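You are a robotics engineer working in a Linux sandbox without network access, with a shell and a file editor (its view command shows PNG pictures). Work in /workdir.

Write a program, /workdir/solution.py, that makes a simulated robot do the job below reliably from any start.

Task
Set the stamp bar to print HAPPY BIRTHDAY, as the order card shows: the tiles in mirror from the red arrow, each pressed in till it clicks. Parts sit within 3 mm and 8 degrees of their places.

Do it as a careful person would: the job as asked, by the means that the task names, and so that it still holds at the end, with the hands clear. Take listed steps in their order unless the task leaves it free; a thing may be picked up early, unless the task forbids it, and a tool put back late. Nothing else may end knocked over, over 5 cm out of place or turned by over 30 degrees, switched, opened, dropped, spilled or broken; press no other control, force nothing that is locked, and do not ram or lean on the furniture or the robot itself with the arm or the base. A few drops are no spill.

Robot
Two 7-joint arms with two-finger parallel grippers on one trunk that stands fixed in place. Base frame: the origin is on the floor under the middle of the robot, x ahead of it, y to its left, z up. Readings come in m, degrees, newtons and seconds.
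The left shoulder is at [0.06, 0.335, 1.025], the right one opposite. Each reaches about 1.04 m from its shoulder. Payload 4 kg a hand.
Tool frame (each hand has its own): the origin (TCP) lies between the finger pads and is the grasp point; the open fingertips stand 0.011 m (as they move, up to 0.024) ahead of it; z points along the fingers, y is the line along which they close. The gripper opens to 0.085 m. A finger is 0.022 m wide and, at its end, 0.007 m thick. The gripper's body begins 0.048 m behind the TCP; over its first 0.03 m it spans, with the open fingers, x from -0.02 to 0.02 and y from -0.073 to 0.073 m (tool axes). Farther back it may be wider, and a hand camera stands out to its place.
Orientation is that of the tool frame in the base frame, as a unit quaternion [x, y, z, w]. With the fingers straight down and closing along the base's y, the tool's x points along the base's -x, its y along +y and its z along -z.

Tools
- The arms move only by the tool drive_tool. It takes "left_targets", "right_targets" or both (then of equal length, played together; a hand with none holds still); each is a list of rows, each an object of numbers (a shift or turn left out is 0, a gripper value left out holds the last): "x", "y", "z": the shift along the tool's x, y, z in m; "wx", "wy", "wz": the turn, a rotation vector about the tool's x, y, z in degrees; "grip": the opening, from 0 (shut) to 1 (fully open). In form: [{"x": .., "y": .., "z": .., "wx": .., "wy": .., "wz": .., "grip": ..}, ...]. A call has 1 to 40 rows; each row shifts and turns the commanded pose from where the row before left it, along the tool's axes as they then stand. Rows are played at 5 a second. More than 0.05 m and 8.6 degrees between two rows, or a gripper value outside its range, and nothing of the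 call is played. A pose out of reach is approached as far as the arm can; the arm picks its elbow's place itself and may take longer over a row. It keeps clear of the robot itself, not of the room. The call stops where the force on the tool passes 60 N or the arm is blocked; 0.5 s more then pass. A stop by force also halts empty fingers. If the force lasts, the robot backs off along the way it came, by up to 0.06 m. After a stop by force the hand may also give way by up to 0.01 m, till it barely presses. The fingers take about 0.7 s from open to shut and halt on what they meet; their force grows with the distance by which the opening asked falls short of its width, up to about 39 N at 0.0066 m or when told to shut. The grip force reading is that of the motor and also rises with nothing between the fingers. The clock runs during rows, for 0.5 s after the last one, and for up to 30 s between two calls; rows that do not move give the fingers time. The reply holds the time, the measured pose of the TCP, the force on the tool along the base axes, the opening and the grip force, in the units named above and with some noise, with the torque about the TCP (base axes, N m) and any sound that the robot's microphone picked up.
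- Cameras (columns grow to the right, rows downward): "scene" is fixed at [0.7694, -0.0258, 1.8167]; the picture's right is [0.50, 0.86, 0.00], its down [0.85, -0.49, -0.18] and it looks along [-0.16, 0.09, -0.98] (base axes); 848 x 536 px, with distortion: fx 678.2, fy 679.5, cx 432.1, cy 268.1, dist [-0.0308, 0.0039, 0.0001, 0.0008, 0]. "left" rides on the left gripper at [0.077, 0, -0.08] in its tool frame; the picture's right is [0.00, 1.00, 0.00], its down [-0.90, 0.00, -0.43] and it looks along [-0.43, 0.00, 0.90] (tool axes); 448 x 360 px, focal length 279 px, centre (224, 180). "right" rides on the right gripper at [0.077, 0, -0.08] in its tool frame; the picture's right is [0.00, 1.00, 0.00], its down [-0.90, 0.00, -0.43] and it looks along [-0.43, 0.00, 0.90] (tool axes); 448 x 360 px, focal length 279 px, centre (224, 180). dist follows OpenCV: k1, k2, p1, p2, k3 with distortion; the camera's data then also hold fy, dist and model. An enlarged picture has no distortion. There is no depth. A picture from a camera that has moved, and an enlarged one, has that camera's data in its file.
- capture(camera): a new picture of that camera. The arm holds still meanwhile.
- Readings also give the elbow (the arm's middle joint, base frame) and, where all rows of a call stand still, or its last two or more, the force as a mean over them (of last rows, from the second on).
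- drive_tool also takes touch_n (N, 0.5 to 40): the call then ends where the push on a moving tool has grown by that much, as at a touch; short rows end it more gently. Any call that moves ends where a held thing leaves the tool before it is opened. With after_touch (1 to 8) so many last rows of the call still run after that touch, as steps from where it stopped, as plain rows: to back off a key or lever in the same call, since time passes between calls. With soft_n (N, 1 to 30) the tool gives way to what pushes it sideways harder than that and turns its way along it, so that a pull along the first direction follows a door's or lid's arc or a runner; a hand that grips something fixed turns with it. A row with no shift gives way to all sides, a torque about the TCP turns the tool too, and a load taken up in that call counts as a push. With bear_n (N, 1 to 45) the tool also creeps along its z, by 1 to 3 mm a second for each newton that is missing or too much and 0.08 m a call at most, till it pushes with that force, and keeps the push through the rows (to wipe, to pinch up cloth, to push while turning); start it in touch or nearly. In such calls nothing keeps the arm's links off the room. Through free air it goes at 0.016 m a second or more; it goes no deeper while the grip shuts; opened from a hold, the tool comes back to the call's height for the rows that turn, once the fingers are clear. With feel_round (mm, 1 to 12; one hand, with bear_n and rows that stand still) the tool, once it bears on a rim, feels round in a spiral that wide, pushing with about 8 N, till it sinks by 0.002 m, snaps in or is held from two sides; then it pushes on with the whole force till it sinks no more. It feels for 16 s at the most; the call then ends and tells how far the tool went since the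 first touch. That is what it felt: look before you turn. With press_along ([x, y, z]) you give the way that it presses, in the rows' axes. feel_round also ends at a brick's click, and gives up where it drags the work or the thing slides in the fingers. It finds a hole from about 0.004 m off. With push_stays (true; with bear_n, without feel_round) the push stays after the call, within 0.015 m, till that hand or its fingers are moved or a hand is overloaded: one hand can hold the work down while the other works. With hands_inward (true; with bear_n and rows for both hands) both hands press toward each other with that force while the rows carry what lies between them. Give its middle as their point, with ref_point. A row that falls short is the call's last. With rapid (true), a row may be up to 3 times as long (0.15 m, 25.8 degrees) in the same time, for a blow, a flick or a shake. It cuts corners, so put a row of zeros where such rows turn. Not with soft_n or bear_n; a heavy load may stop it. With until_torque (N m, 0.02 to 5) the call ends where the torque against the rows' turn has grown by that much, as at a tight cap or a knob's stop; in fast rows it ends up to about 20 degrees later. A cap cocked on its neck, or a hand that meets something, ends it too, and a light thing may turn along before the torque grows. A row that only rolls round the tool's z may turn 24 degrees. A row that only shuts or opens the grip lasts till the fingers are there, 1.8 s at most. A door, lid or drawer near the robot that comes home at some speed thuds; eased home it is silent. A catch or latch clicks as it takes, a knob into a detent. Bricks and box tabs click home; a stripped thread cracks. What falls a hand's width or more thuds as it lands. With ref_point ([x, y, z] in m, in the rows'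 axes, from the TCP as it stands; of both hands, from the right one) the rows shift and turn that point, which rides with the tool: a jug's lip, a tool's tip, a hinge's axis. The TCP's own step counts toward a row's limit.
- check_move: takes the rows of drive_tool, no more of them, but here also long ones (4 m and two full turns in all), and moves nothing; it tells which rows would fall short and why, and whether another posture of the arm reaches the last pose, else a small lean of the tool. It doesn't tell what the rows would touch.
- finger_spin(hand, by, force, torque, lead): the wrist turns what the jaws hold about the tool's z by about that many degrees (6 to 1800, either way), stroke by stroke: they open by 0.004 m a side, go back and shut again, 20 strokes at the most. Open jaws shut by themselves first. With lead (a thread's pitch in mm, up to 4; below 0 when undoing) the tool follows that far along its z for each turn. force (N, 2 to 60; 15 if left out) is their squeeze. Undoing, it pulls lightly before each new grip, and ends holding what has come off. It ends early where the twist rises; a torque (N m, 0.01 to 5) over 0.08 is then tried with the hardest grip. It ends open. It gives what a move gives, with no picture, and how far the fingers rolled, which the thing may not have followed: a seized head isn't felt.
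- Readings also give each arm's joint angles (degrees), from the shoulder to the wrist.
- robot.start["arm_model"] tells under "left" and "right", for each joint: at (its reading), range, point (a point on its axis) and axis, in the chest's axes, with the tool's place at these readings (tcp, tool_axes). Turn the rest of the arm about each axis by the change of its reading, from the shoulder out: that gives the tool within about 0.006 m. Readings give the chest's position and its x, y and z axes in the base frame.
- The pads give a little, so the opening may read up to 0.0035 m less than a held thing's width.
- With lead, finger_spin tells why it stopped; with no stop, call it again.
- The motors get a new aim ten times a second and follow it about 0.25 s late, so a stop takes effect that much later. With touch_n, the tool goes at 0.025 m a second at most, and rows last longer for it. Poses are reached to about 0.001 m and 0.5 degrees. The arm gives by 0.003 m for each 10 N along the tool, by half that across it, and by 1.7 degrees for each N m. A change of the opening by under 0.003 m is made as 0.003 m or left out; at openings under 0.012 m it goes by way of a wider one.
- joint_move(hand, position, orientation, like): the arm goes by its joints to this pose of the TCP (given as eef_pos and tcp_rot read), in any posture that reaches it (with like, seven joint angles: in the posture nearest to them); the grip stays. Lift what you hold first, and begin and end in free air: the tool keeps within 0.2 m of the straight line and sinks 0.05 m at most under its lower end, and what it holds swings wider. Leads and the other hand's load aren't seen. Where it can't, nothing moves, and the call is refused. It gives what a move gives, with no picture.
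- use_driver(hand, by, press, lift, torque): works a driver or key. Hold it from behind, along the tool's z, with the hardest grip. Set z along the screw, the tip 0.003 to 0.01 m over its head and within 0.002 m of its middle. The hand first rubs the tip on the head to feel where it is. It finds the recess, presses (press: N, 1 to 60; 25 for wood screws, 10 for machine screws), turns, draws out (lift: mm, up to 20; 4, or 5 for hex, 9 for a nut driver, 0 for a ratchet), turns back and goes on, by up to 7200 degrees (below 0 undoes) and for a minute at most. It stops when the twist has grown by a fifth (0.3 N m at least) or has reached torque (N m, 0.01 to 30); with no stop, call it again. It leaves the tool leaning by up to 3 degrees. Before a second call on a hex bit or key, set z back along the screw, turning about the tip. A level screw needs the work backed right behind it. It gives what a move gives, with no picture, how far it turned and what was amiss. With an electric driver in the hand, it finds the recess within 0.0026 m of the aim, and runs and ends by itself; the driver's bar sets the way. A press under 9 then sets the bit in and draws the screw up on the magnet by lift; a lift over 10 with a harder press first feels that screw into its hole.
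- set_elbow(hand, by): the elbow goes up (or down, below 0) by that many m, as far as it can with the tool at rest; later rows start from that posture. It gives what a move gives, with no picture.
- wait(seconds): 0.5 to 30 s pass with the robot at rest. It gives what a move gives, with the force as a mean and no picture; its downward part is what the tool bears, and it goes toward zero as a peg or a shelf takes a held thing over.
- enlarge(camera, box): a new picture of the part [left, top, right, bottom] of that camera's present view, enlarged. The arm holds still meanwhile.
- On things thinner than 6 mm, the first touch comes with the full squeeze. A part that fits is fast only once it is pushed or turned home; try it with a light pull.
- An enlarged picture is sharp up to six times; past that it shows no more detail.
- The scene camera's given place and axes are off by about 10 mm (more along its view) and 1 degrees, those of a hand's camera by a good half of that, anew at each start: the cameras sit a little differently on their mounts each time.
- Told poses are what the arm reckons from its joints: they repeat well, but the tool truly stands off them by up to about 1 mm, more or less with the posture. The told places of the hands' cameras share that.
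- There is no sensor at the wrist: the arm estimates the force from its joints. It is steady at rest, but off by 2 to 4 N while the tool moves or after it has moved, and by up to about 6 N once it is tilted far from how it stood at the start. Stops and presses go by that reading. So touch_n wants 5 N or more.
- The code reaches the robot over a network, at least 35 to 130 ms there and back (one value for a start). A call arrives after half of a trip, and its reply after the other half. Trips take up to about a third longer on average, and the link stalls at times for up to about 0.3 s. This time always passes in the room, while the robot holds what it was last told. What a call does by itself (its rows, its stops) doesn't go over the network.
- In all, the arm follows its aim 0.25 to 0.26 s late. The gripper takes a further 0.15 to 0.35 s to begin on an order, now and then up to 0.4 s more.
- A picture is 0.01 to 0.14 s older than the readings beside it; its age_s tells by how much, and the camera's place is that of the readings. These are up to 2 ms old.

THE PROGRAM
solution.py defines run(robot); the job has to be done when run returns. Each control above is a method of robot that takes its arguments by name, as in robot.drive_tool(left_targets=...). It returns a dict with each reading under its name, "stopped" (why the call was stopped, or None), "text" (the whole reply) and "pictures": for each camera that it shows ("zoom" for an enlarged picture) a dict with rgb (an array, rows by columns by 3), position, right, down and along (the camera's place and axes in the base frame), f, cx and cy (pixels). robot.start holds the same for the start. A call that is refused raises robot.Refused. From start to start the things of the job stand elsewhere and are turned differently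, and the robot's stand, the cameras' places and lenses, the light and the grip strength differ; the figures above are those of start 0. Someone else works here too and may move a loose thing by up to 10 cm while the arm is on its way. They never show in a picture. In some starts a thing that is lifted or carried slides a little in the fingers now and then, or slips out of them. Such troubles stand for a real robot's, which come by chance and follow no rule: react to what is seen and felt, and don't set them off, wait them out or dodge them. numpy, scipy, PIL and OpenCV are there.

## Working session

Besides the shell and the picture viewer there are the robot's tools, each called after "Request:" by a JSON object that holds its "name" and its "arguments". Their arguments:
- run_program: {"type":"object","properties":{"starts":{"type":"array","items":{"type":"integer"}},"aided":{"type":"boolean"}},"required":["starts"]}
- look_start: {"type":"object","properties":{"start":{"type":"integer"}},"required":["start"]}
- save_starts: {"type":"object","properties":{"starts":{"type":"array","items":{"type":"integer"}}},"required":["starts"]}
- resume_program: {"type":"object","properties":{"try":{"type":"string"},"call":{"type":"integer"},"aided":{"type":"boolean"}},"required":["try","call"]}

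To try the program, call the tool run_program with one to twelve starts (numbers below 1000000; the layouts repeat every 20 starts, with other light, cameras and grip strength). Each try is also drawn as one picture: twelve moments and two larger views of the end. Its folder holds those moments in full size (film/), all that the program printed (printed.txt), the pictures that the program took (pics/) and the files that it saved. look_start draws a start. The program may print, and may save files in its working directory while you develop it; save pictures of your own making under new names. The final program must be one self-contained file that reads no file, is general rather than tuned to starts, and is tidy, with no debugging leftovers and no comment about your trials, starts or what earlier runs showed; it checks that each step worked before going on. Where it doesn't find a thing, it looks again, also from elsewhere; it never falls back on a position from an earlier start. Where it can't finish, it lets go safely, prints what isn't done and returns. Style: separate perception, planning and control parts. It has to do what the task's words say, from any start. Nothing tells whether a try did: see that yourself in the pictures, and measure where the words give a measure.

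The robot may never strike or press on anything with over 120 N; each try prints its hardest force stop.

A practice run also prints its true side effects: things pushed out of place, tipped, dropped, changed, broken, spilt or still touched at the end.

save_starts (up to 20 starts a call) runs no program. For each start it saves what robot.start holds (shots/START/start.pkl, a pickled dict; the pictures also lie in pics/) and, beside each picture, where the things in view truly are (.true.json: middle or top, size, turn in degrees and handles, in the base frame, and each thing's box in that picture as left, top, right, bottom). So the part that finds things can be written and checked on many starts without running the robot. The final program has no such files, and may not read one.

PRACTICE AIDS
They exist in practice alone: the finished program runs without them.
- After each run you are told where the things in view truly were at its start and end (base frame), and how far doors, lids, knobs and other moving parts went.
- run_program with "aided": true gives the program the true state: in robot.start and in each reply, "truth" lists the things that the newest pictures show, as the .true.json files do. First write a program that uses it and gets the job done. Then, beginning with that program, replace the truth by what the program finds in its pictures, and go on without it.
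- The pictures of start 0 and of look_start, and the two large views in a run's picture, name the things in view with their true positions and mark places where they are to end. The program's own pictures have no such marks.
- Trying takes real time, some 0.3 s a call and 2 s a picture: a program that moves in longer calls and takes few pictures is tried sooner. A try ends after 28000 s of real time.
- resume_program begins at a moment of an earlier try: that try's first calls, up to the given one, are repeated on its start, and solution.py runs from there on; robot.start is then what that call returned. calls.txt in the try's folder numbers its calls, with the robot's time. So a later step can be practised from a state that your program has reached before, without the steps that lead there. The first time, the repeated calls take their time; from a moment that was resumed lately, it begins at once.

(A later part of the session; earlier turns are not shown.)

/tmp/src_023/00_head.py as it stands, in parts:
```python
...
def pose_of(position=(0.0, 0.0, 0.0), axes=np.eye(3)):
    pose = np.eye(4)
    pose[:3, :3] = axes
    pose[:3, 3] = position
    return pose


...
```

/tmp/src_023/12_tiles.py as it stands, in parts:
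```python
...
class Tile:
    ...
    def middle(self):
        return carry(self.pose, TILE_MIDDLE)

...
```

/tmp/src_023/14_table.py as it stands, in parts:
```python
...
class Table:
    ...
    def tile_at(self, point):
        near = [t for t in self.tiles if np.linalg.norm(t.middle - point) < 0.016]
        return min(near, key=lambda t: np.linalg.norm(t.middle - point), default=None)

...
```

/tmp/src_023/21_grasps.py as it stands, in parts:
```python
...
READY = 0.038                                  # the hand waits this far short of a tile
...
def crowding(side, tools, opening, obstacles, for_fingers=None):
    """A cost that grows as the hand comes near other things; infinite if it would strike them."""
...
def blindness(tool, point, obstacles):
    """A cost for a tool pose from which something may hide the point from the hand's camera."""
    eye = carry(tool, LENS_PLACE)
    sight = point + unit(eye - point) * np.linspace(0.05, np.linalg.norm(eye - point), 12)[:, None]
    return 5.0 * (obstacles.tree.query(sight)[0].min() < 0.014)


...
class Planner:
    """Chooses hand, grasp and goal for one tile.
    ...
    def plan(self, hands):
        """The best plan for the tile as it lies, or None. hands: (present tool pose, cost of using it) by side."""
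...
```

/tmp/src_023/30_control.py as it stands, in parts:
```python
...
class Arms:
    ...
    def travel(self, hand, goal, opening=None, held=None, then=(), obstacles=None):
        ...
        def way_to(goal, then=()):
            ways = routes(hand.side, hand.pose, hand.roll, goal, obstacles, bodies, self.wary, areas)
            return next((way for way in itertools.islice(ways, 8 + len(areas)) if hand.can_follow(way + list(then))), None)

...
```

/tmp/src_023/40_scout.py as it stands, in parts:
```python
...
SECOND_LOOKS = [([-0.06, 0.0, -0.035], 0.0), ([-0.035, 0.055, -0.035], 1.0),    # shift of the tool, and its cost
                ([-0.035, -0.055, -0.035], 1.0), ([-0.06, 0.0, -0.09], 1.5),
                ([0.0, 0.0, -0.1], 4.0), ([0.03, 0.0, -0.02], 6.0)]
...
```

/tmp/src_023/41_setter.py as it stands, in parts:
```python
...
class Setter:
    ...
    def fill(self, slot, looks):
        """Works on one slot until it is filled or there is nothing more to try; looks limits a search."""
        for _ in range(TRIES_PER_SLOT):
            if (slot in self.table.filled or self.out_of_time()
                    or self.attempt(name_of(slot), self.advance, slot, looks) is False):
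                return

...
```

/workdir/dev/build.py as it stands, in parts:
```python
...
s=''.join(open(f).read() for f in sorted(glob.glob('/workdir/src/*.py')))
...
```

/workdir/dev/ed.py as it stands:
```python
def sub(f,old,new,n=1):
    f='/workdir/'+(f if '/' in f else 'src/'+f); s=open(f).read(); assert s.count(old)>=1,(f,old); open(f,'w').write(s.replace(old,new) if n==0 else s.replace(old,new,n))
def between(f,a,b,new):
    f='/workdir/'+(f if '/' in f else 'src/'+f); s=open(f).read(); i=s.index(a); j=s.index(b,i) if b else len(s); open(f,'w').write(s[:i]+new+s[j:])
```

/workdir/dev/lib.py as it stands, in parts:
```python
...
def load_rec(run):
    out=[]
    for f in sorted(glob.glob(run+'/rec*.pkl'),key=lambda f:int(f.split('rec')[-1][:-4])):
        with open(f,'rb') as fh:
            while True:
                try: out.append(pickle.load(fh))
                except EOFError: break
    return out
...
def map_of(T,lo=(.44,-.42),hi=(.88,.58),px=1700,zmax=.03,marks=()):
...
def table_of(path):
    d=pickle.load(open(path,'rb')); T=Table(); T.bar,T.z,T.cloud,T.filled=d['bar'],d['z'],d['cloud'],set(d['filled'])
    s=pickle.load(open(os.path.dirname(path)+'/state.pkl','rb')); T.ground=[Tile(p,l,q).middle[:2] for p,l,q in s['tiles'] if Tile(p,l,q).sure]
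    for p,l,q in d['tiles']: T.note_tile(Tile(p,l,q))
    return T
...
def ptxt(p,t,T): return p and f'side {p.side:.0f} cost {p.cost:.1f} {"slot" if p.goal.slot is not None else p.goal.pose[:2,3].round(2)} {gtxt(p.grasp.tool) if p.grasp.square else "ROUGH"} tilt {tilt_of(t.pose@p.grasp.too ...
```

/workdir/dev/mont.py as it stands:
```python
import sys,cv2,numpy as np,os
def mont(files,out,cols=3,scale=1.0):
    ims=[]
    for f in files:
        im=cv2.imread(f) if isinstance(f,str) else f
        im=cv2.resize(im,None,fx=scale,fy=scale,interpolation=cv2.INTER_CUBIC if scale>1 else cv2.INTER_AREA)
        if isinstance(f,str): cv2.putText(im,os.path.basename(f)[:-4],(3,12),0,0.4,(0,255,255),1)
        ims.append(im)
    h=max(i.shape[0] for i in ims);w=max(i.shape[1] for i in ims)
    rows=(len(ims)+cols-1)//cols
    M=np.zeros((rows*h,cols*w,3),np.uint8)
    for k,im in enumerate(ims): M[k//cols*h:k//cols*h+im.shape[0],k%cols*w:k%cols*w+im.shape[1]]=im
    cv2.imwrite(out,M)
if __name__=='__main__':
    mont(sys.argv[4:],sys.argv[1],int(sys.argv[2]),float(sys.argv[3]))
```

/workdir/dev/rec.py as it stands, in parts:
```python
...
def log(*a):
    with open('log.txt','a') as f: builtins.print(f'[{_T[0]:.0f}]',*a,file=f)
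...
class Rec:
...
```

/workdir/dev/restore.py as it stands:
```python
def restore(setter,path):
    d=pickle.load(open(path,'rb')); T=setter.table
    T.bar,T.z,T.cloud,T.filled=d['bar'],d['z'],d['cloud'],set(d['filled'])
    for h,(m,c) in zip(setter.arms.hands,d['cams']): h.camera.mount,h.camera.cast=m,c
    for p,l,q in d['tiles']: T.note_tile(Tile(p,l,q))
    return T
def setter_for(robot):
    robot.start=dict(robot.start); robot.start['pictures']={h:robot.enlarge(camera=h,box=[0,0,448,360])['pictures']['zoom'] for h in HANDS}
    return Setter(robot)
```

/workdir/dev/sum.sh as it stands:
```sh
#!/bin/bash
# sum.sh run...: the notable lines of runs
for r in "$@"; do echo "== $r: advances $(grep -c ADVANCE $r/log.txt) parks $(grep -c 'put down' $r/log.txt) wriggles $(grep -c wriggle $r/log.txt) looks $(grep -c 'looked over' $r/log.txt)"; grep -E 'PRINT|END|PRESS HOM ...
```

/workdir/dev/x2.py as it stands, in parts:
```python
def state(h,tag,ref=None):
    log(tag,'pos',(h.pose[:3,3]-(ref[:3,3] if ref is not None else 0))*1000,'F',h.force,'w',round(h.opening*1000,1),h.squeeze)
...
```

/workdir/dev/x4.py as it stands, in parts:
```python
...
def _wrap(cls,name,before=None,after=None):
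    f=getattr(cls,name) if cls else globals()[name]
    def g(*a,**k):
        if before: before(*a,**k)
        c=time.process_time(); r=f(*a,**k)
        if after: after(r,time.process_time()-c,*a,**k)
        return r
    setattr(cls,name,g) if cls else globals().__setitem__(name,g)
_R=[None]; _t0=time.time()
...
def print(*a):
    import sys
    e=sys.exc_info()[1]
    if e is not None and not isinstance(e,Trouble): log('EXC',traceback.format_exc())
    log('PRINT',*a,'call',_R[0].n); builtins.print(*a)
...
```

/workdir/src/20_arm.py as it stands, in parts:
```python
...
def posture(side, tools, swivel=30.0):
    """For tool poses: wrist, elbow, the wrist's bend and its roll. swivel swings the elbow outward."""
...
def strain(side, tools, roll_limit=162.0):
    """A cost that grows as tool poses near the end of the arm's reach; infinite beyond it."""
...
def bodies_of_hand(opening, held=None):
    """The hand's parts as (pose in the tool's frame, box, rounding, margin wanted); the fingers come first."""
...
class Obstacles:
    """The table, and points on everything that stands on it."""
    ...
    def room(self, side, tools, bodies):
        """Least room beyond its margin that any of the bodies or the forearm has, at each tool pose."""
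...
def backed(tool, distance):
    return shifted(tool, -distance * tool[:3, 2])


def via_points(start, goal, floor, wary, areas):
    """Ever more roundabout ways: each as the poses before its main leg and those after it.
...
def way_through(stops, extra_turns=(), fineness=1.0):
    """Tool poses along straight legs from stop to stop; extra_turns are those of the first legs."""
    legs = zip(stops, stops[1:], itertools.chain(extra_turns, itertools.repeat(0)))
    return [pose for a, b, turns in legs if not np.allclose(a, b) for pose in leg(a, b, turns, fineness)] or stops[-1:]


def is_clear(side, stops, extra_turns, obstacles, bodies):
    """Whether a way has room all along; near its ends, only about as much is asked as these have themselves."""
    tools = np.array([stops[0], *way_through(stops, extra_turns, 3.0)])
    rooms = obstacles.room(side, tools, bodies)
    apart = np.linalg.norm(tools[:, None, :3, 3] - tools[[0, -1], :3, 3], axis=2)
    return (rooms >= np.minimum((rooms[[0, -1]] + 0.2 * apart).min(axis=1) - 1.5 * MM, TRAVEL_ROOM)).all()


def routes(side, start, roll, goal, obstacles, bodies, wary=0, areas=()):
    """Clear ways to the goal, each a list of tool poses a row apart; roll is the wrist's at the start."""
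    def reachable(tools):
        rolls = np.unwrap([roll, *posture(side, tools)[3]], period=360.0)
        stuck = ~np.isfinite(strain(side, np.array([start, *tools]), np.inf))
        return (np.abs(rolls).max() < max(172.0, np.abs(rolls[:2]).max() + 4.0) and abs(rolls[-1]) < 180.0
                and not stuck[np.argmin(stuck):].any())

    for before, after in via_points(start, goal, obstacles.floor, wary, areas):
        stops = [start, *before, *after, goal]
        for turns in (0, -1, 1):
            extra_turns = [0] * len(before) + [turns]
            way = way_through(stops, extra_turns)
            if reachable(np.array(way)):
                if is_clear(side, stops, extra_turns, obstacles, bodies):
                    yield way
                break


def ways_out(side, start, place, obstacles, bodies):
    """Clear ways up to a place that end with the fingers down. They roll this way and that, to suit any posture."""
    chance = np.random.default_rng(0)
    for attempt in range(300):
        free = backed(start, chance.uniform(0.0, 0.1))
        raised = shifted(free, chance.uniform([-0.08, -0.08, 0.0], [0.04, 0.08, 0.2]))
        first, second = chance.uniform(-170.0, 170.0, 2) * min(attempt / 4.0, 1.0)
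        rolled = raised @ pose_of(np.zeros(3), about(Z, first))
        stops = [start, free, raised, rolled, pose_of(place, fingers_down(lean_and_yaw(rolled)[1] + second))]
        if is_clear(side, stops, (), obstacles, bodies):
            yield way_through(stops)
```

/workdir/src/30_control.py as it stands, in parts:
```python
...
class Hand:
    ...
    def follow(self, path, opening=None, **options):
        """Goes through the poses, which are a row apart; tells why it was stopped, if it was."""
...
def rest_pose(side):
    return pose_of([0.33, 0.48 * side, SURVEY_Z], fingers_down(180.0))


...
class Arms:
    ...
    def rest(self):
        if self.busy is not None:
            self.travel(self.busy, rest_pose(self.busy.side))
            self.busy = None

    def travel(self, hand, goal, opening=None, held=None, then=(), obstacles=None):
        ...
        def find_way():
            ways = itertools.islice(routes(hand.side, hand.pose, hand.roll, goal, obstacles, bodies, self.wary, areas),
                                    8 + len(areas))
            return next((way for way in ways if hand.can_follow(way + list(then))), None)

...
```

```bash
cd /workdir; bash dev/sum.sh runs/025_*; grep -c UNTANGLE runs/025_*/log.txt | tr '\n' ' '; for s in 116 119; do grep -n -B7 -A4 "finds no way" runs/025_start$s/log.txt | cut -c1-200 | head -50; done
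```

```text
== runs/025_start110: advances 20 parks 4 wriggles 15 looks 2
[678]  plan None:0.98[0.608 0.221 0.77 ]y117t90 side 1 cost 52.1 PARK [ 0.668 -0.048] ROUGH tilt 24/24 cpu 9.3
[692] PRINT slot 12 (D): the tile is not where it was call 407
[713]  plan None:0.95[0.608 0.221 0.77 ]y136t90 side 1 cost 52.9 PARK [ 0.668 -0.048] ROUGH tilt 24/24 cpu 10.7
[731]  plan None:0.95[0.608 0.221 0.769]y-152t89 side 1 cost 52.3 PARK [ 0.668 -0.048] ROUGH tilt 24/24 cpu 10.6
[879] PRINT slot 13 (A): the tile is not where it was call 500
[996] END real 2079 cpu 342
== runs/025_start111: advances 15 parks 1 wriggles 14 looks 0
[846] END real 1889 cpu 320
== runs/025_start112: advances 17 parks 2 wriggles 14 looks 0
[730]  PRESS HOME
[813] END real 1797 cpu 274
== runs/025_start113: advances 18 parks 3 wriggles 15 looks 0
[640]  PRESS HOME
[843] END real 1839 cpu 260
== runs/025_start114: advances 20 parks 3 wriggles 14 looks 8
[412]  PRESS HOME
[755] PRINT slot 12 (D): the fingers shut to 0.0 mm call 479
[975] END real 2036 cpu 332
== runs/025_start115: advances 17 parks 3 wriggles 14 looks 0
[614]  plan D:1.18[0.683 0.178 0.773]y18t1 side 1 cost 56.4 PARK [ 0.572 -0.144] ROUGH tilt 30/30 cpu 24.6
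[650]  plan D:1.15[0.683 0.18  0.771]y19t1 side 1 cost 57.2 PARK [ 0.572 -0.144] ROUGH tilt 30/30 cpu 25.1
[856] END real 1891 cpu 310
== runs/025_start116: advances 15 parks 0 wriggles 14 looks 0
[124]  FIND BAR AGAIN
[639] PRINT slot 11 (H): the left hand finds no way call 382
[811] END real 1752 cpu 232
== runs/025_start117: advances 17 parks 2 wriggles 15 looks 0
[523]  plan None:0.98[0.359 0.036 0.77 ]y-176t89 side 1 cost 43.4 PARK [ 0.572 -0.084] ROUGH tilt 0/0 cpu 5.7
[535]  plan B:1.11[0.359 0.036 0.769]y129t90 side 1 cost 43.3 PARK [ 0.572 -0.084] ROUGH tilt 0/0 cpu 5.0
[766]  PRESS HOME
[883] END real 1927 cpu 298
== runs/025_start118: advances 15 parks 1 wriggles 14 looks 0
[751] END real 1697 cpu 242
== runs/025_start119: advances 22 parks 4 wriggles 14 looks 1
[650]   # 407  ['stopped in row 2 (right hand): the held thing left the tool; the commanded pose is now the measured one']
[651] PRINT slot 10 (T): the tile has left the fingers call 408
[748] PRINT slot 13 (A): the left hand finds no way call 488
[748] PRINT slot 13 (A): the left hand finds no way call 488
[748] PRINT slot 13 (A): the left hand finds no way call 488
[748]  plan A:1.15[0.673 0.273 0.773]y-31t1 side 1 cost 50.3 PARK [ 0.656 -0.048] ROUGH tilt 36/36 cpu 16.3
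[788]  plan A:1.09[0.675 0.272 0.771]y-30t1 side 1 cost 51.1 PARK [ 0.656 -0.048] ROUGH tilt 36/36 cpu 16.4
[878] END real 1946 cpu 329
runs/025_start110/log.txt:1 runs/025_start111/log.txt:0 runs/025_start112/log.txt:0 runs/025_start113/log.txt:0 runs/025_start114/log.txt:0 runs/025_start115/log.txt:0 runs/025_start116/log.txt:0 runs/025_start117/log.txt:0 runs/025_start118/log.txt:0 runs/025_start119/log.txt:0 141-[617]   bar 375 [-0.3 -0.1 -0. ]
142-[621]   wriggle 376 [ 0.5 -0.1  2.6] clicks 4
143-[624]   # 377 40.0 ['heard: snap']
144-[624]   press 377 [ 0.1 -0.2 -0.3] clicks 5
145-[626]   bar 380 [0.2 0.3 0. ]
146-[626] ADVANCE 10 H call 380
147-[626]  plan H:1.10[0.574 0.365 0.767]y-13t1 side 1 cost 19.7 PARK [ 0.464 -0.24 ] [ 4.2  0.  18. ] p40 w27 tilt 39/40 cpu 8.6
148:[639] PRINT slot 11 (H): the left hand finds no way call 382
149-[639] ADVANCE 10 H call 382
150-[639]  plan H:1.10[0.574 0.365 0.767]y-13t1 side 1 cost 21.7 PARK [ 0.464 -0.24 ] [ 6.6  0.  22.7] p50 w20 tilt 51/50 cpu 10.5
151-[661]  examined H:1.17[0.574 0.365 0.77 ]y-13t0 call 388
152-[661]  plan H:1.17[0.574 0.365 0.77 ]y-13t0 side 1 cost 12.1 slot [-6.5  0.  20.4] p-20 w27 tilt 20/20 cpu 3.0
201-[739]   bar 483 [-0.3 -0.2  0. ]
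202-[743]   wriggle 484 [0.3 0.5 2.8] clicks 4
203-[746]   # 485 40.0 ['heard: snap']
204-[746]   press 485 [ 0.4  0.1 -1. ] clicks 5
205-[748]   bar 488 [-0.7  0.   0. ]
206-[748] ADVANCE 12 A call 488
207-[748]  plan A:1.15[0.673 0.273 0.773]y-31t1 side 1 cost 25.2 PARK [ 0.656 -0.048] [ 6.6  0.  20.7] p50 w27 tilt 50/50 cpu 8.9
208:[748] PRINT slot 13 (A): the left hand finds no way call 488
209-[748] ADVANCE 12 A call 488
210-[748]  plan A:1.15[0.673 0.273 0.773]y-31t1 side 1 cost 36.9 PARK [ 0.656 -0.048] [ 5.   0.  20.8] p50 w27 tilt 50/50 cpu 8.7
211:[748] PRINT slot 13 (A): the left hand finds no way call 488
212-[748] ADVANCE 12 A call 488
213-[748]  plan A:1.15[0.673 0.273 0.773]y-31t1 side 1 cost 48.9 PARK [ 0.656 -0.048] [ 5.   0.  20.8] p50 w27 tilt 50/50 cpu 15.8
214:[748] PRINT slot 13 (A): the left hand finds no way call 488
215-[748] ADVANCE 12 A call 488
216-[748]  plan A:1.15[0.673 0.273 0.773]y-31t1 side 1 cost 50.3 PARK [ 0.656 -0.048] ROUGH tilt 36/36 cpu 16.3
217-[788]  examined A:1.09[0.675 0.272 0.771]y-30t1 call 494
218-[788]  plan A:1.09[0.675 0.272 0.771]y-30t1 side 1 cost 51.1 PARK [ 0.656 -0.048] ROUGH tilt 36/36 cpu 16.4
```

```bash
cd /workdir; awk -F'[][]' '$2>=670 && $2<=900' runs/025_start110/log.txt | grep -v '  bar\|in hand\|wriggle\|press \|snap' | cut -c1-170 | head -60; echo; awk -F'[][]' '$2>=735 && $2<=860' runs/025_start114/log.txt | grep -v '  bar\|in hand\|wriggle\|press \|snap' | cut -c1-170 | head -40
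```

```text
[678] ADVANCE 11 D call 401
[678]  plan None:0.98[0.608 0.221 0.77 ]y117t90 side 1 cost 52.1 PARK [ 0.668 -0.048] ROUGH tilt 24/24 cpu 9.3
[692] PRINT slot 12 (D): the tile is not where it was call 407
[713]  looked over [0.608 0.221 0.77 ] (180, 160, 200) call 416 AELMVY??
[713] ADVANCE 11 D call 416
[713]  plan None:0.95[0.608 0.221 0.77 ]y136t90 side 1 cost 52.9 PARK [ 0.668 -0.048] ROUGH tilt 24/24 cpu 10.7
[731]  examined None:0.95[0.608 0.221 0.769]y-152t89 call 422
[731]  plan None:0.95[0.608 0.221 0.769]y-152t89 side 1 cost 52.3 PARK [ 0.668 -0.048] ROUGH tilt 24/24 cpu 10.6
[747]  picked [-5.1 -5.6 19.9] p-65 w30 0.0292
[754]   # 430 6.0 ['stopped in row 1 (left hand) touch']
[757]  put down None:0.95[ 0.674 -0.055  0.769]y115t90
[757] ADVANCE 11 D call 432
[757]  plan None:0.95[ 0.674 -0.055  0.769]y115t90 side -1 cost 28.4 PARK [0.536 0.06 ] [ 6.9  0.  21.9] p60 w27 tilt 30/60 cpu 7.5
[776]  examined D:1.03[ 0.674 -0.056  0.77 ]y-133t90 call 440
[776]  plan D:1.03[ 0.674 -0.056  0.77 ]y-133t90 side -1 cost 24.9 PARK [0.536 0.06 ] [ 6.9  0.  21.9] p60 w27 tilt 30/60 cpu 7.9
[789]  picked [ 6.8  0.  22.1] p60 w27 0.0266
[799]   # 449 6.0 ['stopped in row 1 (right hand) touch']
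[801]  put down D:1.03[0.536 0.06  0.772]y150t0
[801] ADVANCE 11 D call 451
[801]  plan D:1.03[0.536 0.06  0.772]y150t0 side 1 cost 1.0 slot [-2.5  0.  14.5] p0 w27 tilt 0/0 cpu 0.1
[812]  examined D:1.14[0.536 0.061 0.77 ]y150t0 call 459
[812]  plan D:1.14[0.536 0.061 0.77 ]y150t0 side 1 cost 0.6 slot [-2.5  0.  14.5] p0 w27 tilt 0/0 cpu 0.1
[817]  picked [-2.8 -0.  14.3] p0 w27 0.0266
[833] ADVANCE 12 A call 475
[833]  plan A:1.08[0.721 0.138 0.774]y162t1 side 1 cost 15.1 PARK [ 0.68  -0.192] [-3.3  0.  17.4] p-30 w20 tilt 30/30 cpu 5.5
[847]  examined A:1.15[0.723 0.137 0.771]y162t1 call 481
[847]  plan A:1.15[0.723 0.137 0.771]y162t1 side 1 cost 16.2 PARK [ 0.68  -0.192] [-3.3  0.  17.4] p-30 w20 tilt 31/30 cpu 5.6
[858]  picked [-3.3  0.  17.8] p-30 w20 0.0204
[865]   # 490 6.0 ['stopped in row 1 (left hand) touch']
[867]  put down A:1.15[ 0.68  -0.191  0.771]y90t0
[867] ADVANCE 12 A call 492
[867]  plan A:1.15[ 0.68  -0.191  0.771]y90t0 side -1 cost 1.8 slot [ 1.3  0.  14.2] p-10 w27 tilt 10/10 cpu 0.1
[879] PRINT slot 13 (A): the tile is not where it was call 500
[891]  looked over [ 0.68  -0.191  0.771] (180, 160, 200) call 512 ELMVY?A
[891] ADVANCE 12 A call 512
[891]  plan A:1.16[ 0.68  -0.277  0.771]y91t1 side -1 cost 5.4 slot [ 2.   0.  15.4] p-20 w27 tilt 19/20 cpu 0.2
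[897]  examined A:1.10[ 0.681 -0.278  0.77 ]y91t1 call 518
[897]  plan A:1.10[ 0.681 -0.278  0.77 ]y91t1 side -1 cost 5.1 slot [ 1.3  0.  16.2] p-10 w27 tilt 11/10 cpu 0.2

[737] ADVANCE 11 D call 468
[737]  plan D:1.15[0.541 0.103 0.773]y-49t0 side 1 cost 0.7 slot [ 2.5  0.  14.5] p0 w27 tilt 0/0 cpu 0.0
[748]  examined D:1.10[0.541 0.103 0.773]y-50t2 call 474
[748]  plan D:1.10[0.541 0.103 0.773]y-50t2 side 1 cost 0.5 slot [ 2.5  0.  14.5] p0 w27 tilt 2/0 cpu 0.1
[755] PRINT slot 12 (D): the fingers shut to 0.0 mm call 479
[793]  looked over [0.541 0.103 0.773] (180, 160, 200) call 494 EVLAMYD
[793] ADVANCE 11 D call 494
[793]  plan D:1.05[0.519 0.124 0.774]y-49t6 side 1 cost 0.7 slot [ 2.5  0.  14.5] p0 w27 tilt 6/0 cpu 0.1
[804]  examined D:1.07[0.52  0.125 0.774]y-49t1 call 500
[804]  plan D:1.07[0.52  0.125 0.774]y-49t1 side 1 cost 0.6 slot [ 2.5  0.  14.5] p0 w27 tilt 1/0 cpu 0.1
[809]  picked [ 2.3 -0.  14.1] p-0 w27 0.0266
[823] ADVANCE 12 A call 516
[823]  plan A:1.14[0.752 0.094 0.773]y-73t1 side 1 cost 22.6 PARK [ 0.536 -0.18 ] [ 3.4  0.  16.9] p50 w20 tilt 50/50 cpu 8.6
[841]  examined A:1.16[0.752 0.095 0.771]y-73t1 call 522
[841]  plan A:1.16[0.752 0.095 0.771]y-73t1 side 1 cost 23.7 PARK [ 0.536 -0.18 ] [ 2.1  0.  17.4] p50 w20 tilt 50/50 cpu 8.4
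[855]  picked [ 1.9 -0.  17.6] p50 w20 0.0204
```

```bash
cd /workdir; cat src/40_scout.py
```

```text
# =============================================================================
# The job: finding things
# =============================================================================

STATIONS = [(0.34, 0.40, 10), (0.34, 0.16, 10), (0.52, 0.16, 30),       # x, y and pitch of the left hand
            (0.70, 0.16, 25), (0.70, 0.40, 25), (0.52, 0.40, 30)]
CALIBRATION_LOOKS = [(180, 0.25), (100, 0.23), (270, 0.25), (330, 0.3), (30, 0.3),      # yaw and distance
                     (225, 0.3), (135, 0.3), (80, 0.3), (290, 0.32)]
AGREEING_LOOKS = 4
SECOND_LOOKS = [([-0.06, 0.0, -0.035], 0.0), ([-0.035, 0.055, -0.035], 1.0),    # shift of the tool, and its cost
                ([-0.035, -0.055, -0.035], 1.0), ([-0.06, 0.0, -0.09], 1.5),
                ([0.0, 0.0, -0.1], 4.0), ([0.03, 0.0, -0.02], 6.0)]


def overviews(scans):
    return [view for view, _ in scans if abs(view.eye[1]) < 0.3]


class Scout:
    """Takes the cameras round, and keeps what is known of the table up to date."""

    def __init__(self, arms, table):
        self.arms, self.table = arms, table
        self.outlooks = self.all_outlooks()

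    # ---- the first survey

    def survey(self):
        arms, table = self.arms, self.table
        arms.move_both([pose_of([*hand.pose[:2, 3], SURVEY_Z], hand.pose[:3, :3]) for hand in arms.hands])
        arms.rest_both(unwind=True)
        for hand in arms.hands:
            hand.place_lens()
        scans = []
        for shift in (0.0, 0.04, -0.02):
            latest = self.scan(shift)
            scans += latest
            table.cloud = with_tall_things_filled_in(merge_scans(scans, 0.012), table.z)
            table.bar = find_bar(overviews(latest), table.z - BAR_BOX[0, 2])
            if table.bar is not None and self.calibrate_both():
                break
        else:
            raise Trouble("the stamp bar is nowhere to be seen well enough")
        table.z = table.bar[2, 3] + BAR_BOX[0, 2] - 0.5 * MM
        table.cloud = with_tall_things_filled_in(merge_scans(scans, 0.005), table.z)
        for bar in [table.bar, *(find_bar([view], table.bar[2, 3]) for view in overviews(scans))]:
            if bar is not None:
                table.cloud = table.cloud[box_distance(BAR_BOX, carry(inverse(bar), table.cloud)) > 14 * MM]
        self.find_tiles(scans)

    def scan(self, shift):
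        """Both hands pass over the table; returns their stereo scans, the left hand's and the right's in turn."""
        hands, scans = self.arms.hands, []
        for x, y, pitch in STATIONS:
            triplets = [[] for _ in hands]
            for ahead, aside in ((0.0, 0.05), (0.045 if x < 0.6 else -0.045, 0.0), (0.0, 0.0)):
                self.arms.move_both([pose_of([x + ahead + shift, side * (y + aside + shift), SURVEY_Z],
                                             fingers_down(180.0, pitch)) for side in SIDES])
                for hand, views in zip(hands, triplets):
                    views.append(hand.view())
            scans += [(view, stereo_points(view, partners)) for *partners, view in triplets]
        for k, hand in enumerate(hands):
            hand.camera.learn_cast([view for view, _ in scans[k::2]])
        self.arms.rest_both()
        return scans

    def calibrate_both(self):
        """Calibrates the cameras, a second time if the hands disagree on the bar; tells whether it could."""
        try:
            for _ in range(2):
                left, right = (self.calibrate(self.arms.use(side)) for side in SIDES)
                if np.linalg.norm(left[:2, 3] - right[:2, 3]) < 3 * MM:
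                    break
            return True
        except Trouble as trouble:
            print(f"calibrating: {trouble}")
            return False
        finally:
            self.arms.rest()

    def calibrate(self, hand):
        """Finds how the hand's camera really sits, from looks at the bar and a touch on its top; returns the bar.

        If these do not agree, the bar may have been moved meanwhile: it is found anew, and all is done again.
        """
        for last_try in (False, False, True):
            sightings = self.look_round_bar(hand)
            enough = len(sightings) >= (2 if last_try else AGREEING_LOOKS)
            top = self.touch_bar(hand, sightings) if enough else None
            if top is not None or (enough and last_try):
                self.table.bar = fit_mount(hand.camera, sightings, self.table.bar, top)
                return self.table.bar
            hand.camera.mount = np.eye(4)
            self.find_bar_again(hand)
        raise Trouble(f"the {hand.name} camera does not see the bar well enough")

    def look_round_bar(self, hand):
        """Sightings of the bar from several sides that agree, once the camera's mount and the bar are fitted to them."""
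        bar, sightings = self.table.bar, []
        for yaw, distance in CALIBRATION_LOOKS:
            with contextlib.suppress(Trouble):
                self.arms.look_at(hand, carry(bar, SLOT_X[3:11, None] * X), [hand.side * yaw], distance)
                if sighting := sight_bar(hand.view(), bar):
                    sightings = agreeing(hand.camera, sightings + [sighting], bar)
                    bar = fit_mount(hand.camera, sightings, bar)
            if len(sightings) == AGREEING_LOOKS:
                break
        self.table.bar = bar
        return sightings

    def touch_bar(self, hand, sightings):
        """A point of the bar's top, felt with the fingertips on its two rails. Adds a close sighting."""
        bar, width, obstacles = self.table.bar, 2.0 * TILE_BODY[1, 1], Obstacles(self.table)
        tools = [bar @ pose_of([x, 0.0, FINGERTIP], fingers_down(yaw)) for x in SLOT_X[2:-2] for yaw in (0.0, 180.0)]
        tool = min(tools, key=lambda tool: effort(hand.side, tool) + np.linalg.norm(tool[:3, 3] - bar[:3, 3])
                   + abs(posture(hand.side, tool)[3] - hand.roll) / 300.0
                   + crowding(hand.side, [backed(tool, 0.025)], width, obstacles))
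        self.arms.travel(hand, backed(tool, 0.025), opening=width, then=[tool])
        pose, found, share = fit_bar([hand.view()], bar)
        if share < 0.72 or gap_between(pose, bar)[0] > 6 * MM:
            return None
        sightings += found
        touched = hand.feel_toward(backed(tool, -0.02), 6.0)
        top = carry(hand.pose, FINGERTIP * Z)
        hand.move(backed(tool, READY))
        return top if touched else None

    def find_tiles(self, scans):
        """Goes back to where the scans were taken, for a closer look at each raised pink spot."""
        hands, table, looked = self.arms.hands, self.table, np.zeros((0, 3))
        for pair in reversed(list(zip(scans[::2], scans[1::2]))):
            spots = [table.unexplained(pink_spots(view, table.z)) for view, _ in pair]
            spots = [np.reshape([spot for spot in own if not table.shows_flat(spot)], (-1, 3)) for own in spots]
            spots = [own[(np.linalg.norm(own[:, None] - looked, axis=2) < 0.03).sum(axis=1) < 2] for own in spots]
            if any(map(len, spots)):
                self.arms.move_both([view.told @ inverse(hand.lens) for hand, (view, _) in zip(hands, pair)])
                for hand, own in zip(hands, spots):
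                    for place, _, tiles in self.read_spots(hand, own):
                        looked = np.vstack([looked, place])
                        for tile in tiles:
                            if table.tile_at(tile.middle) or not table.shows_flat(tile.middle):
                                table.note_tile(tile)
        self.arms.rest_both()

    # ---- looking again

    def read_spots(self, hand, spots):
        """Enlarges the spots one by one: (place, view, the tiles in it that are news)."""
        table, left = self.table, self.table.unexplained(spots)
        while len(left):
            place = left[np.linalg.norm(left - left[0], axis=1) < 0.03].mean(axis=0)
            view = hand.zoom_on(place, 0.10)
            yield place, view, [tile for tile in tiles_in(view, table.z) if table.is_news(tile)]
            left = table.unexplained(left[1:][np.linalg.norm(left[1:] - place, axis=1) > 0.025])

    def look_over(self, place, yaws, distance=0.27):
        """Notes the tiles round a place, as seen at one of the yaws (of the left hand; the right's in mirror).

        The card's print can pass for tiles in one view, so what is new has to show in a second view too.
        """
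        table, busy = self.table, self.arms.busy
        place = np.append(place[:2], table.z + 0.015)
        hand = self.arms.use(busy.side if busy and busy.side * place[1] > -0.1 else np.copysign(1.0, place[1]))
        self.arms.look_at(hand, [place], [hand.side * yaw for yaw in yaws], distance)
        spots = np.vstack([place, pink_spots(hand.view(), table.z)])
        news = [entry for entry in self.read_spots(hand, spots[np.linalg.norm(spots - place, axis=1) < 0.17]) if entry[2]]
        if news:
            self.arms.step_aside(hand, np.mean([spot for spot, _, _ in news], axis=0))
        for _, view, guesses in news:
            if guesses := [tile for tile in guesses if table.is_news(tile)]:
                second = hand.zoom_on(np.mean([tile.middle for tile in guesses], axis=0), 0.10)
                for tile in triangulated([view, second], guesses, table.z):
                    table.note_tile(tile)

    def all_outlooks(self):
        """Places all over the table with the yaws to look at them from, round after round."""
        for yaws in itertools.cycle([(0, 20, 340), (100, 80), (270, 250), (180, 200)]):
            for k, y in enumerate((0.48, 0.28, 0.09, -0.09, -0.28, -0.48)):
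                for x in (0.38, 0.58, 0.78)[::(-1) ** k]:
                    yield np.array([x, y]), yaws

    def search(self, found, places, looks):
        """Looks round the places from all sides, then further afield, until found() or for so many looks."""
        nearby = [(place, yaws) for place in places for yaws in ((180, 160, 200), (0, 30, 330), (90, 110), (270, 250))]
        for place, yaws in itertools.islice(itertools.chain(nearby, self.outlooks), looks):
            try:
                self.look_over(place, yaws)
            except Trouble:
                continue
            if found():
                return True
        return False

    def examine(self, hand, tile, grasp):
        """Looks at the tile from two sides, ending ready to take it; returns it as it is now known."""
        table, obstacles = self.table, Obstacles(self.table)
        ready = backed(tile.pose @ grasp.tool, READY)
        asides = [(ready @ pose_of(shift), cost) for shift, cost in SECOND_LOOKS]
        aside, _ = min(asides, key=lambda entry: entry[1] + strain(hand.side, entry[0])
                       + crowding(hand.side, [entry[0]], grasp.opening, obstacles)
                       + blindness(entry[0], tile.middle, obstacles))
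        self.arms.travel(hand, aside, grasp.opening, obstacles=obstacles)
        first = hand.zoom_on(tile.middle, 0.095)
        guesses = tiles_in(first, table.z)
        self.arms.travel(hand, ready, then=[tile.pose @ grasp.tool], obstacles=obstacles)
        second = hand.zoom_on(tile.middle, 0.085)
        found = triangulated([first, second], guesses, table.z)
        if not any(np.linalg.norm(t.middle - tile.middle) < 0.016 for t in found):
            found = triangulated([first, second], found + [tile] + tiles_in(second, table.z), table.z)
        table.forget(tile)
        for other in found:
            table.note_tile(other)
        seen = table.tile_at(tile.middle)
        if seen is None:
            table.phantoms.append(tile)
            raise Trouble("the tile is not where it was", tile.middle)
        return seen

    def follow_bar(self, view, confirm=False):
        """Corrects the bar's pose by a close view; tells whether the bar is about where it was."""
        table = self.table
        for along in (0.0, -5 * MM, 5 * MM):
            pose, found, share = fit_bar([view], table.bar @ pose_of(along * X), table.filled, slack=LEVEL_SLACK)
            if share > 0.72 and (not confirm or bar_confirmed(view, pose, table.filled, found)):
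                table.bar = pose
                return True
        return False

    def find_bar_again(self, hand, held=None):
        """Finds the bar after it has been moved."""
        table = self.table
        for yaw in (180, 100, 270, 20):
            try:
                self.arms.look_at(hand, carry(table.bar, SLOT_X[3:8, None] * X), [hand.side * yaw], 0.33, held)
            except Trouble:
                continue
            wide = hand.view()
            if held:
                wide.hide_tile(hand.pose @ inverse(held.tool))
            bar = self.bar_by_letters(hand, wide) if table.filled else find_bar([wide], table.bar[2, 3])
            if bar is not None:
                table.bar = bar
                table.tiles = [t for t in table.tiles if not any(table.sits_in(t, slot) for slot in table.filled)]
                return
        raise Trouble("the stamp bar is not where it was")

    def bar_by_letters(self, hand, wide):
        table = self.table
        spots, first = pink_spots(wide, table.z + 0.014), table.seat(min(table.filled))[:3, 3]
        spots = spots[np.argsort(np.linalg.norm(spots - first, axis=1))]
        for _ in range(8):
            if not len(spots):
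                break
            close = hand.zoom_on(spots[0], 0.11)
            bar = bar_from_tiles(wide, close, tiles_in(close, table.z + 0.012), table.filled, table.bar[2, 3])
            if bar is not None:
                return bar
            spots = spots[np.linalg.norm(spots - spots[0], axis=1) > 0.035]
        return None

    def proofread(self):
        """For each filled slot, how far its tile stands over its seat; None where the right letter is not seen."""
        table, heights = self.table, dict.fromkeys(self.table.filled)
        for yaws in ((180, 160, 200), (90, 270), (0, 30, 330)):
            for group in np.array_split(np.arange(len(TEXT)), 2):
                slots = [slot for slot in group if slot in heights and heights[slot] is None]
                if slots:
                    heights.update(self.read_slots(slots, yaws))
        return heights

    def read_slots(self, slots, yaws):
        table, heights = self.table, {}
        middle = np.mean([table.seat(slot)[:3, 3] for slot in slots], axis=0)
        hand = self.arms.busy or self.arms.use(np.copysign(1.0, middle[1]))
        try:
            self.arms.look_at(hand, [middle], [hand.side * yaw for yaw in yaws], 0.2, slant=50.0)
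            if not self.follow_bar(hand.view(), confirm=True):
                self.find_bar_again(hand)
                return heights
        except Trouble:
            return heights
        for some in np.array_split(slots, -(-len(slots) // 4)):
            view = hand.zoom_on(np.mean([table.seat(slot)[:3, 3] for slot in some], axis=0), 0.11)
            self.follow_bar(view)
            heights.update({int(slot): height_in_slot(view, table.seat(slot), TEXT[slot]) for slot in some})
        return heights
```

```bash
cd /workdir; cat > dev/t.py <<'E'
exec(open('/workdir/dev/lib.py').read())
for run,n,letter,xy,slot in (('025_start119',488,'A',(.673,.273),12),('025_start116',382,'H',(.574,.365),10)):
    T=table_of(f'runs/{run}/state{n}.pkl'); rec=load_rec('runs/'+run)
    r=next(r for _,_,r in rec[n::-1] if 'left_eef_pos' in r)
    pose=pose_of(r['left_eef_pos'],Rotation.from_quat(r['left_tcp_rot']).as_matrix()); roll=r['left_joint angles'][6]
    t=T.tile_at(np.array([*xy,.772])); p=Planner(T,t,slot).plan({1.0:(pose,0),-1.0:(rest_pose(-1.0),.4)})
    print(run,pose[:3,3],r['left_joint angles'],ptxt(p,t,T))
    O=Obstacles(T); ready=backed(t.pose@p.grasp.tool,READY); B=bodies_of_hand(p.grasp.opening)
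    print(' ready',ready[:3,3],np.round(posture(1.0,ready)[2:]),strain(1.0,ready),O.room(1.0,ready,B),'ways',len(list(itertools.islice(routes(1.0,pose,roll,ready,O,B),3))))
    for shift,c in SECOND_LOOKS:
        a=ready@pose_of(shift); print('  ',shift,c,round(float(strain(1.0,a)),1),round(crowding(1.0,[a],p.grasp.opening,O),1),blindness(a,t.middle,O),np.round(posture(1.0,a)[2:]),'ways',len(list(itertools.islice(routes(1.0,pose,roll,a,O,B),3))),len(list(itertools.islice(routes(1.0,a,float(posture(1.0,a)[3]),ready,O,B),3))))
    cv2.imwrite(f'dev/m{n}.png',map_of(T,zmax=.25,marks=[ready[:3,3]]))
mont
a=[cv2.imread(f'dev/m{n}.png') for n in (488,382)]; cv2.imwrite('dev/m.png',cv2.resize(np.vstack(a),None,fx=.6,fy=.6,interpolation=cv2.INTER_AREA))
E
python dev/t.py
```

```text
025_start119 [0.582  0.1262 0.8463] [11.6, 46.0, -17.2, 77.6, 13.9, 58.3, -120.6] side 1 cost 25.2 [ 0.66 -0.05] [ 6.6  0.  20.7] p50.0 tilt 50/50 goalcost 9.4
 ready [0.6315 0.2985 0.815 ] [  19. -154.] 3.7298825125971256 [0.0208] ways 0
   [-0.06, 0.0, -0.035] 0.0 2.0 inf 0.0 [  25. -150.] ways 0 3
   [-0.035, 0.055, -0.035] 1.0 2.6 0.1 0.0 [  31. -143.] ways 0 3
   [-0.035, -0.055, -0.035] 1.0 inf 0.0 0.0 [  16. -174.] ways 0 3
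   [-0.06, 0.0, -0.09] 1.5 5.3 0.0 0.0 [  22. -157.] ways 0 3
   [0.0, 0.0, -0.1] 4.0 inf 0.0 0.0 [  14. -173.] ways 0 3
   [0.03, 0.0, -0.02] 6.0 inf 0.1 0.0 [  15. -160.] ways 0 3
025_start116 [0.3303 0.4811 1.0994] [-67.7, 0.9, -38.3, 96.0, 0.4, 83.4, 29.4] side 1 cost 19.3 [ 0.46 -0.24] [ 4.2  0.  18. ] p40.0 tilt 39/40 goalcost 10.0
 ready [0.5371 0.3742 0.8172] [  24. -124.] 4.136812862753327 [0.0283] ways 0
   [-0.06, 0.0, -0.035] 0.0 inf 0.0 0.0 [  31. -130.] ways 0 3
   [-0.035, 0.055, -0.035] 1.0 inf 0.0 0.0 [  36. -132.] ways 0 3
   [-0.035, -0.055, -0.035] 1.0 inf 0.0 0.0 [  17. -127.] ways 0 3
   [-0.06, 0.0, -0.09] 1.5 inf 0.0 0.0 [  22. -130.] ways 0 3
   [0.0, 0.0, -0.1] 4.0 inf 0.0 0.0 [  11. -109.] ways 0 3
   [0.03, 0.0, -0.02] 6.0 inf 0.0 0.0 [  18. -114.] ways 0 3
```

```bash
cd /workdir; cat > dev/e.py <<'E'
exec(open('/workdir/dev/ed.py').read())
between('20_arm.py','def routes(','def ways_out','''def routes(side, start, roll, goal, obstacles, bodies, wary=0, areas=()):
    """Clear ways to the goal, each a list of tool poses a row apart; roll is the wrist's at the start.

    First come ways that the arm is reckoned to manage. That reckoning fails near a straight wrist, so others follow.
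    """
    def reachable(stops, extra_turns):
        tools = np.array([start, *way_through(stops, extra_turns)])
        rolls = np.unwrap([roll, *posture(side, tools[1:])[3]], period=360.0)
        stuck = ~np.isfinite(strain(side, tools, np.inf))
        return (np.abs(rolls).max() < max(172.0, np.abs(rolls[:2]).max() + 4.0) and abs(rolls[-1]) < 180.0
                and not stuck[np.argmin(stuck):].any())

    def clear_ways(likely):
        for before, after in via_points(start, goal, obstacles.floor, wary, areas):
            stops = [start, *before, *after, goal]
            for extra_turns in ([0] * len(before) + [turns] for turns in (0, -1, 1)):
                if reachable(stops, extra_turns) == likely and is_clear(side, stops, extra_turns, obstacles, bodies):
                    yield way_through(stops, extra_turns)

    yield from itertools.islice(clear_ways(True), 8 + len(areas))
    yield from itertools.islice(clear_ways(False), 18)


''')
sub('30_control.py','''            ways = itertools.islice(routes(hand.side, hand.pose, hand.roll, goal, obstacles, bodies, self.wary, areas),
                                    8 + len(areas))
''','''            ways = routes(hand.side, hand.pose, hand.roll, goal, obstacles, bodies, self.wary, areas)
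''')
E
python dev/e.py
cat > dev/x7.py <<'E'
# ---- resume with a saved state
def run(robot):
    robot=_R[0]=Rec(robot); s=setter_for(robot)
    try:
        left=np.array(robot.start['left_eef_pos'])
        run_,n,slot=('025_start119',488,12) if left[0]>.5 else ('025_start116',382,10)
        T=restore(s,f'/workdir/runs/{run_}/state{n}.pkl'); A=s.arms; A.busy=A.hands[0]
        T.ground=[Tile(p,l,q).middle[:2] for p,l,q in pickle.load(open(f'/workdir/runs/{run_}/state.pkl','rb'))['tiles'] if Tile(p,l,q).sure]
        _wrap(Hand,'go',after=lambda r,c,h,*a,**k:log('    at',h.name,h.joints))
        s.fill(slot,18); A.rest(); log('filled',T.filled)
    except Exception: log(traceback.format_exc())
E
python dev/build.py dev/rec.py dev/x4.py dev/restore.py dev/x7.py
```

```text
2875 lines
```

Request:
{"name": "resume_program", "arguments": {"try": "025_start119", "call": 488}}

```text
start 119: the program ran to its end; ended at 825 s after 45 calls; force stops 0; side effects: none; picture: runs/026_start119/film.png
truly, at the start (base frame, m): stamp bar middle [0.581, 0.025, 0.769], turned -91.0 degrees; stamp tile middle [0.515, 0.215, 0.773], turned -4.0 degrees; stamp tile middle [0.702, 0.417, 0.771], turned 47.0 degrees; stamp tile middle [0.503, 0.018, 0.773], turned -63.0 degrees; stamp tile middle [0.658, -0.084, 0.771], turned -179.0 degrees; stamp tile middle [0.451, -0.116, 0.772], turned 107.0 degrees; stamp tile middle [0.515, -0.385, 0.771], turned -38.0 degrees; stamp tile middle [0.644, 0.162, 0.771], turned -59.0 degrees; stamp tile middle [0.456, 0.2, 0.771], turned -163.0 degrees; stamp tile middle [0.713, -0.243, 0.771], turned -124.0 degrees; stamp tile middle [0.463, -0.342, 0.771], turned -110.0 degrees; stamp tile middle [0.512,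 0.173, 0.773], turned 173.0 degrees; stamp tile middle [0.531, 0.448, 0.771], turned -166.0 degrees; stamp tile middle [0.674, 0.272, 0.771], turned -30.0 degrees; stamp tile middle [0.501, -0.132, 0.773], turned -151.0 degrees; stamp tile middle [0.492, 0.263, 0.777], turned -90.0 degrees
truly, at the end (base frame, m): stamp bar middle [0.581, 0.026, 0.769], turned -90.0 degrees; stamp tile middle [0.582, 0.102, 0.783], turned 90.0 degrees; stamp tile middle [0.58, -0.093, 0.783], turned -90.0 degrees; stamp tile middle [0.58, -0.071, 0.783], turned -90.0 degrees; stamp tile middle [0.581, -0.049, 0.783], turned -90.0 degrees; stamp tile middle [0.581, -0.028, 0.783], turned -90.0 degrees; stamp tile middle [0.581, -0.006, 0.783], turned -90.0 degrees; stamp tile middle [0.581, 0.015, 0.783], turned -90.0 degrees; stamp tile middle [0.581, 0.037, 0.783], turned -90.0 degrees; stamp tile middle [0.581, 0.059, 0.783], turned -90.0 degrees; stamp tile middle [0.582, 0.08, 0.783], turned -90.0 degrees; stamp tile middle [0.58, -0.114, 0.783], turned 90.0 degrees; stamp tile middle [0.582, 0.123, 0.783], turned -90.0 degrees; stamp tile middle [0.582, 0.145, 0.783], turned -91.0 degrees; stamp tile middle [0.501, -0.133, 0.772], turned -154.0 degrees; stamp tile middle [0.492, 0.263, 0.777], turned -90.0 degrees
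truly, parts that move: turntable plate turns from 0 (shut) to 360 (open) degrees: -0 at the start, -0 to -0 on the way, -0 at the end
```

Request:
{"name": "resume_program", "arguments": {"try": "025_start116", "call": 382}}

```text
start 116: the program ran to its end; ended at 701 s after 30 calls; force stops 0; side effects: none; picture: runs/027_start116/film.png
truly, at the start (base frame, m): stamp bar middle [0.485, 0.046, 0.769], turned -86.0 degrees; stamp tile middle [0.574, 0.365, 0.771], turned 167.0 degrees; stamp tile middle [0.505, 0.435, 0.771], turned -12.0 degrees; stamp tile middle [0.406, -0.076, 0.773], turned -178.0 degrees; stamp tile middle [0.345, -0.373, 0.771], turned -117.0 degrees; stamp tile middle [0.56, -0.082, 0.771], turned 69.0 degrees; stamp tile middle [0.476, -0.241, 0.777], turned 91.0 degrees; stamp tile middle [0.401, 0.081, 0.773], turned -157.0 degrees; stamp tile middle [0.419, 0.206, 0.773], turned 162.0 degrees; stamp tile middle [0.575, -0.373, 0.771], turned -176.0 degrees; stamp tile middle [0.357, -0.166, 0.771], turned 155.0 degrees; stamp tile middle [0.496, 0.493, 0.771], turned -109.0 degrees; stamp tile middle [0.35, 0.192, 0.771], turned 112.0 degrees; stamp tile middle [0.34, 0.273, 0.771], turned 55.0 degrees; stamp tile middle [0.351, -0.259, 0.771], turned -113.0 degrees; turntable plate middle [0.712, 0.27, 0.871], turned to -0.0 degrees (shut 0.0, open 360.0)
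truly, at the end (base frame, m): stamp bar middle [0.497, 0.019, 0.769], turned -86.0 degrees; stamp tile middle [0.492, 0.094, 0.783], turned 93.0 degrees; stamp tile middle [0.505, -0.1, 0.783], turned -86.0 degrees; stamp tile middle [0.503, -0.078, 0.783], turned -86.0 degrees; stamp tile middle [0.502, -0.057, 0.783], turned -87.0 degrees; stamp tile middle [0.56, -0.082, 0.771], turned 69.0 degrees; stamp tile middle [0.499, -0.013, 0.783], turned -87.0 degrees; stamp tile middle [0.498, 0.008, 0.783], turned -86.0 degrees; stamp tile middle [0.496, 0.03, 0.783], turned 93.0 degrees; stamp tile middle [0.495, 0.051, 0.783], turned -86.0 degrees; stamp tile middle [0.493, 0.073, 0.783], turned -86.0 degrees; stamp tile middle [0.506, -0.121, 0.783], turned 94.0 degrees; stamp tile middle [0.35, 0.192, 0.771], turned 112.0 degrees; stamp tile middle [0.34, 0.273, 0.771], turned 55.0 degrees; stamp tile middle [0.5, -0.035, 0.783], turned -87.0 degrees; stamp tile middle [0.45, 0.315, 0.777], turned -90.0 degrees
truly, parts that move: turntable plate turns from 0 (shut) to 360 (open) degrees: -0 at the start, -0 to -0 on the way, -0 at the end
```

```bash
cd /workdir; for r in runs/026_* runs/027_*; do echo == $r; grep -v '  bar\|in hand' $r/log.txt | cut -c1-150; done
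```

```text
== runs/026_start119
[0] ADVANCE 12 A call 2
[0]  plan A:1.15[0.673 0.273 0.773]y-31t1 side 1 cost 25.2 PARK [ 0.656 -0.048] [ 6.6  0.  20.7] p50 w27 tilt 50/50 cpu 8.6
[764]     at left [-10.0, 43.8, 4.1, 133.2, 47.9, -49.4, -6.3]
[767]     at left [-13.9, 45.5, 0.4, 119.4, 58.1, -40.6, -18.7]
[767]  examined A:1.13[0.674 0.272 0.771]y-30t1 call 8
[767]  plan A:1.13[0.674 0.272 0.771]y-30t1 side 1 cost 25.2 PARK [ 0.68  -0.192] [ 5.   0.  16.8] p50 w27 tilt 51/50 cpu 7.6
[776]     at left [-10.9, 48.6, 1.5, 118.2, 51.9, -42.4, -13.7]
[780]  picked [ 4.3  0.  16.5] p50 w27 0.0273
[786]     at left [79.7, 78.3, 67.6, 62.7, -36.6, 31.8, -42.2]
[787]     at left [79.1, 80.2, 68.1, 60.7, -36.4, 33.4, -44.4]
[789]   # 17 6.0 ['stopped in row 1 (left hand) touch']
[791]  put down A:1.13[ 0.681 -0.193  0.77 ]y0t0
[791] ADVANCE 12 A call 19
[791]  plan A:1.13[ 0.681 -0.193  0.77 ]y0t0 side -1 cost 1.5 slot [ 1.3  0.  14.2] p-10 w27 tilt 10/10 cpu 0.1
[797]     at left [101.5, 3.0, 137.3, 98.6, -2.2, 83.6, 35.8]
[800]     at right [12.3, 54.0, -0.3, 52.9, -1.5, 82.4, -12.5]
[802]     at right [11.4, 66.0, 0.1, 34.8, -1.9, 88.5, -11.4]
[802]  examined A:1.13[ 0.679 -0.191  0.77 ]y0t0 call 27
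[802]  plan A:1.13[ 0.679 -0.191  0.77 ]y0t0 side -1 cost 1.0 slot [ 1.3  0.  14.2] p-10 w27 tilt 10/10 cpu 0.1
[803]     at right [11.6, 66.7, 0.1, 36.4, -1.7, 86.8, -11.1]
[807]  picked [ 1.3  0.  14.2] p-10 w27 0.0267
[810]     at right [44.7, 63.9, 14.6, 37.4, -21.5, 73.8, -124.3]
[812]     at right [43.2, 61.3, 13.7, 46.4, -21.9, 67.9, -120.2]
[816]   wriggle 39 [-0.4 -0.1  2.4] clicks 0
[818]   # 40 40.0 ['heard: snap']
[818]   press 40 [-0.8 -0.1 -0.6] clicks 1
[825]     at right [-6.6, -0.6, 22.3, 96.7, 0.4, 83.9, 29.3]
[825] filled {0, 1, 2, 3, 4, 5, 6, 7, 8, 9, 10, 11, 12}
== runs/027_start116
[0] ADVANCE 10 H call 2
[0]  plan H:1.10[0.574 0.365 0.767]y-13t1 side 1 cost 19.3 PARK [ 0.464 -0.24 ] [ 4.2  0.  18. ] p40 w27 tilt 39/40 cpu 8.2
[654]     at left [-56.6, 46.3, -42.4, 142.9, -4.2, -29.8, 49.3]
[656]     at left [-47.0, 43.8, -40.3, 132.7, -10.6, -22.2, 47.5]
[656]  examined H:1.15[0.574 0.364 0.77 ]y-13t0 call 8
[656]  plan H:1.15[0.574 0.364 0.77 ]y-13t0 side 1 cost 13.1 slot [-6.5  0.  20.4] p-20 w27 tilt 20/20 cpu 3.1
[668]     at left [-40.3, 40.4, -45.4, 114.1, 56.5, 25.3, 150.5]
[670]     at left [-39.0, 42.3, -43.9, 113.1, 57.6, 24.7, 149.8]
[674]  picked [-5.7 -0.  20.9] p-20 w27 0.0269
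[685]     at left [25.6, 34.4, 10.3, 103.2, -38.3, 41.9, -82.5]
[687]     at left [21.7, 35.2, 9.1, 105.9, -39.9, 39.7, -77.1]
[691]   wriggle 24 [ 0.3 -0.4  2.6] clicks 0
[694]   # 25 40.0 ['heard: snap']
[694]   press 25 [ 0.2 -0.6 -0.6] clicks 1
[701]     at left [-8.3, -1.3, 20.6, 97.6, 0.5, 83.7, 28.5]
[701] filled {0, 1, 2, 3, 4, 5, 6, 7, 8, 9, 10}
```

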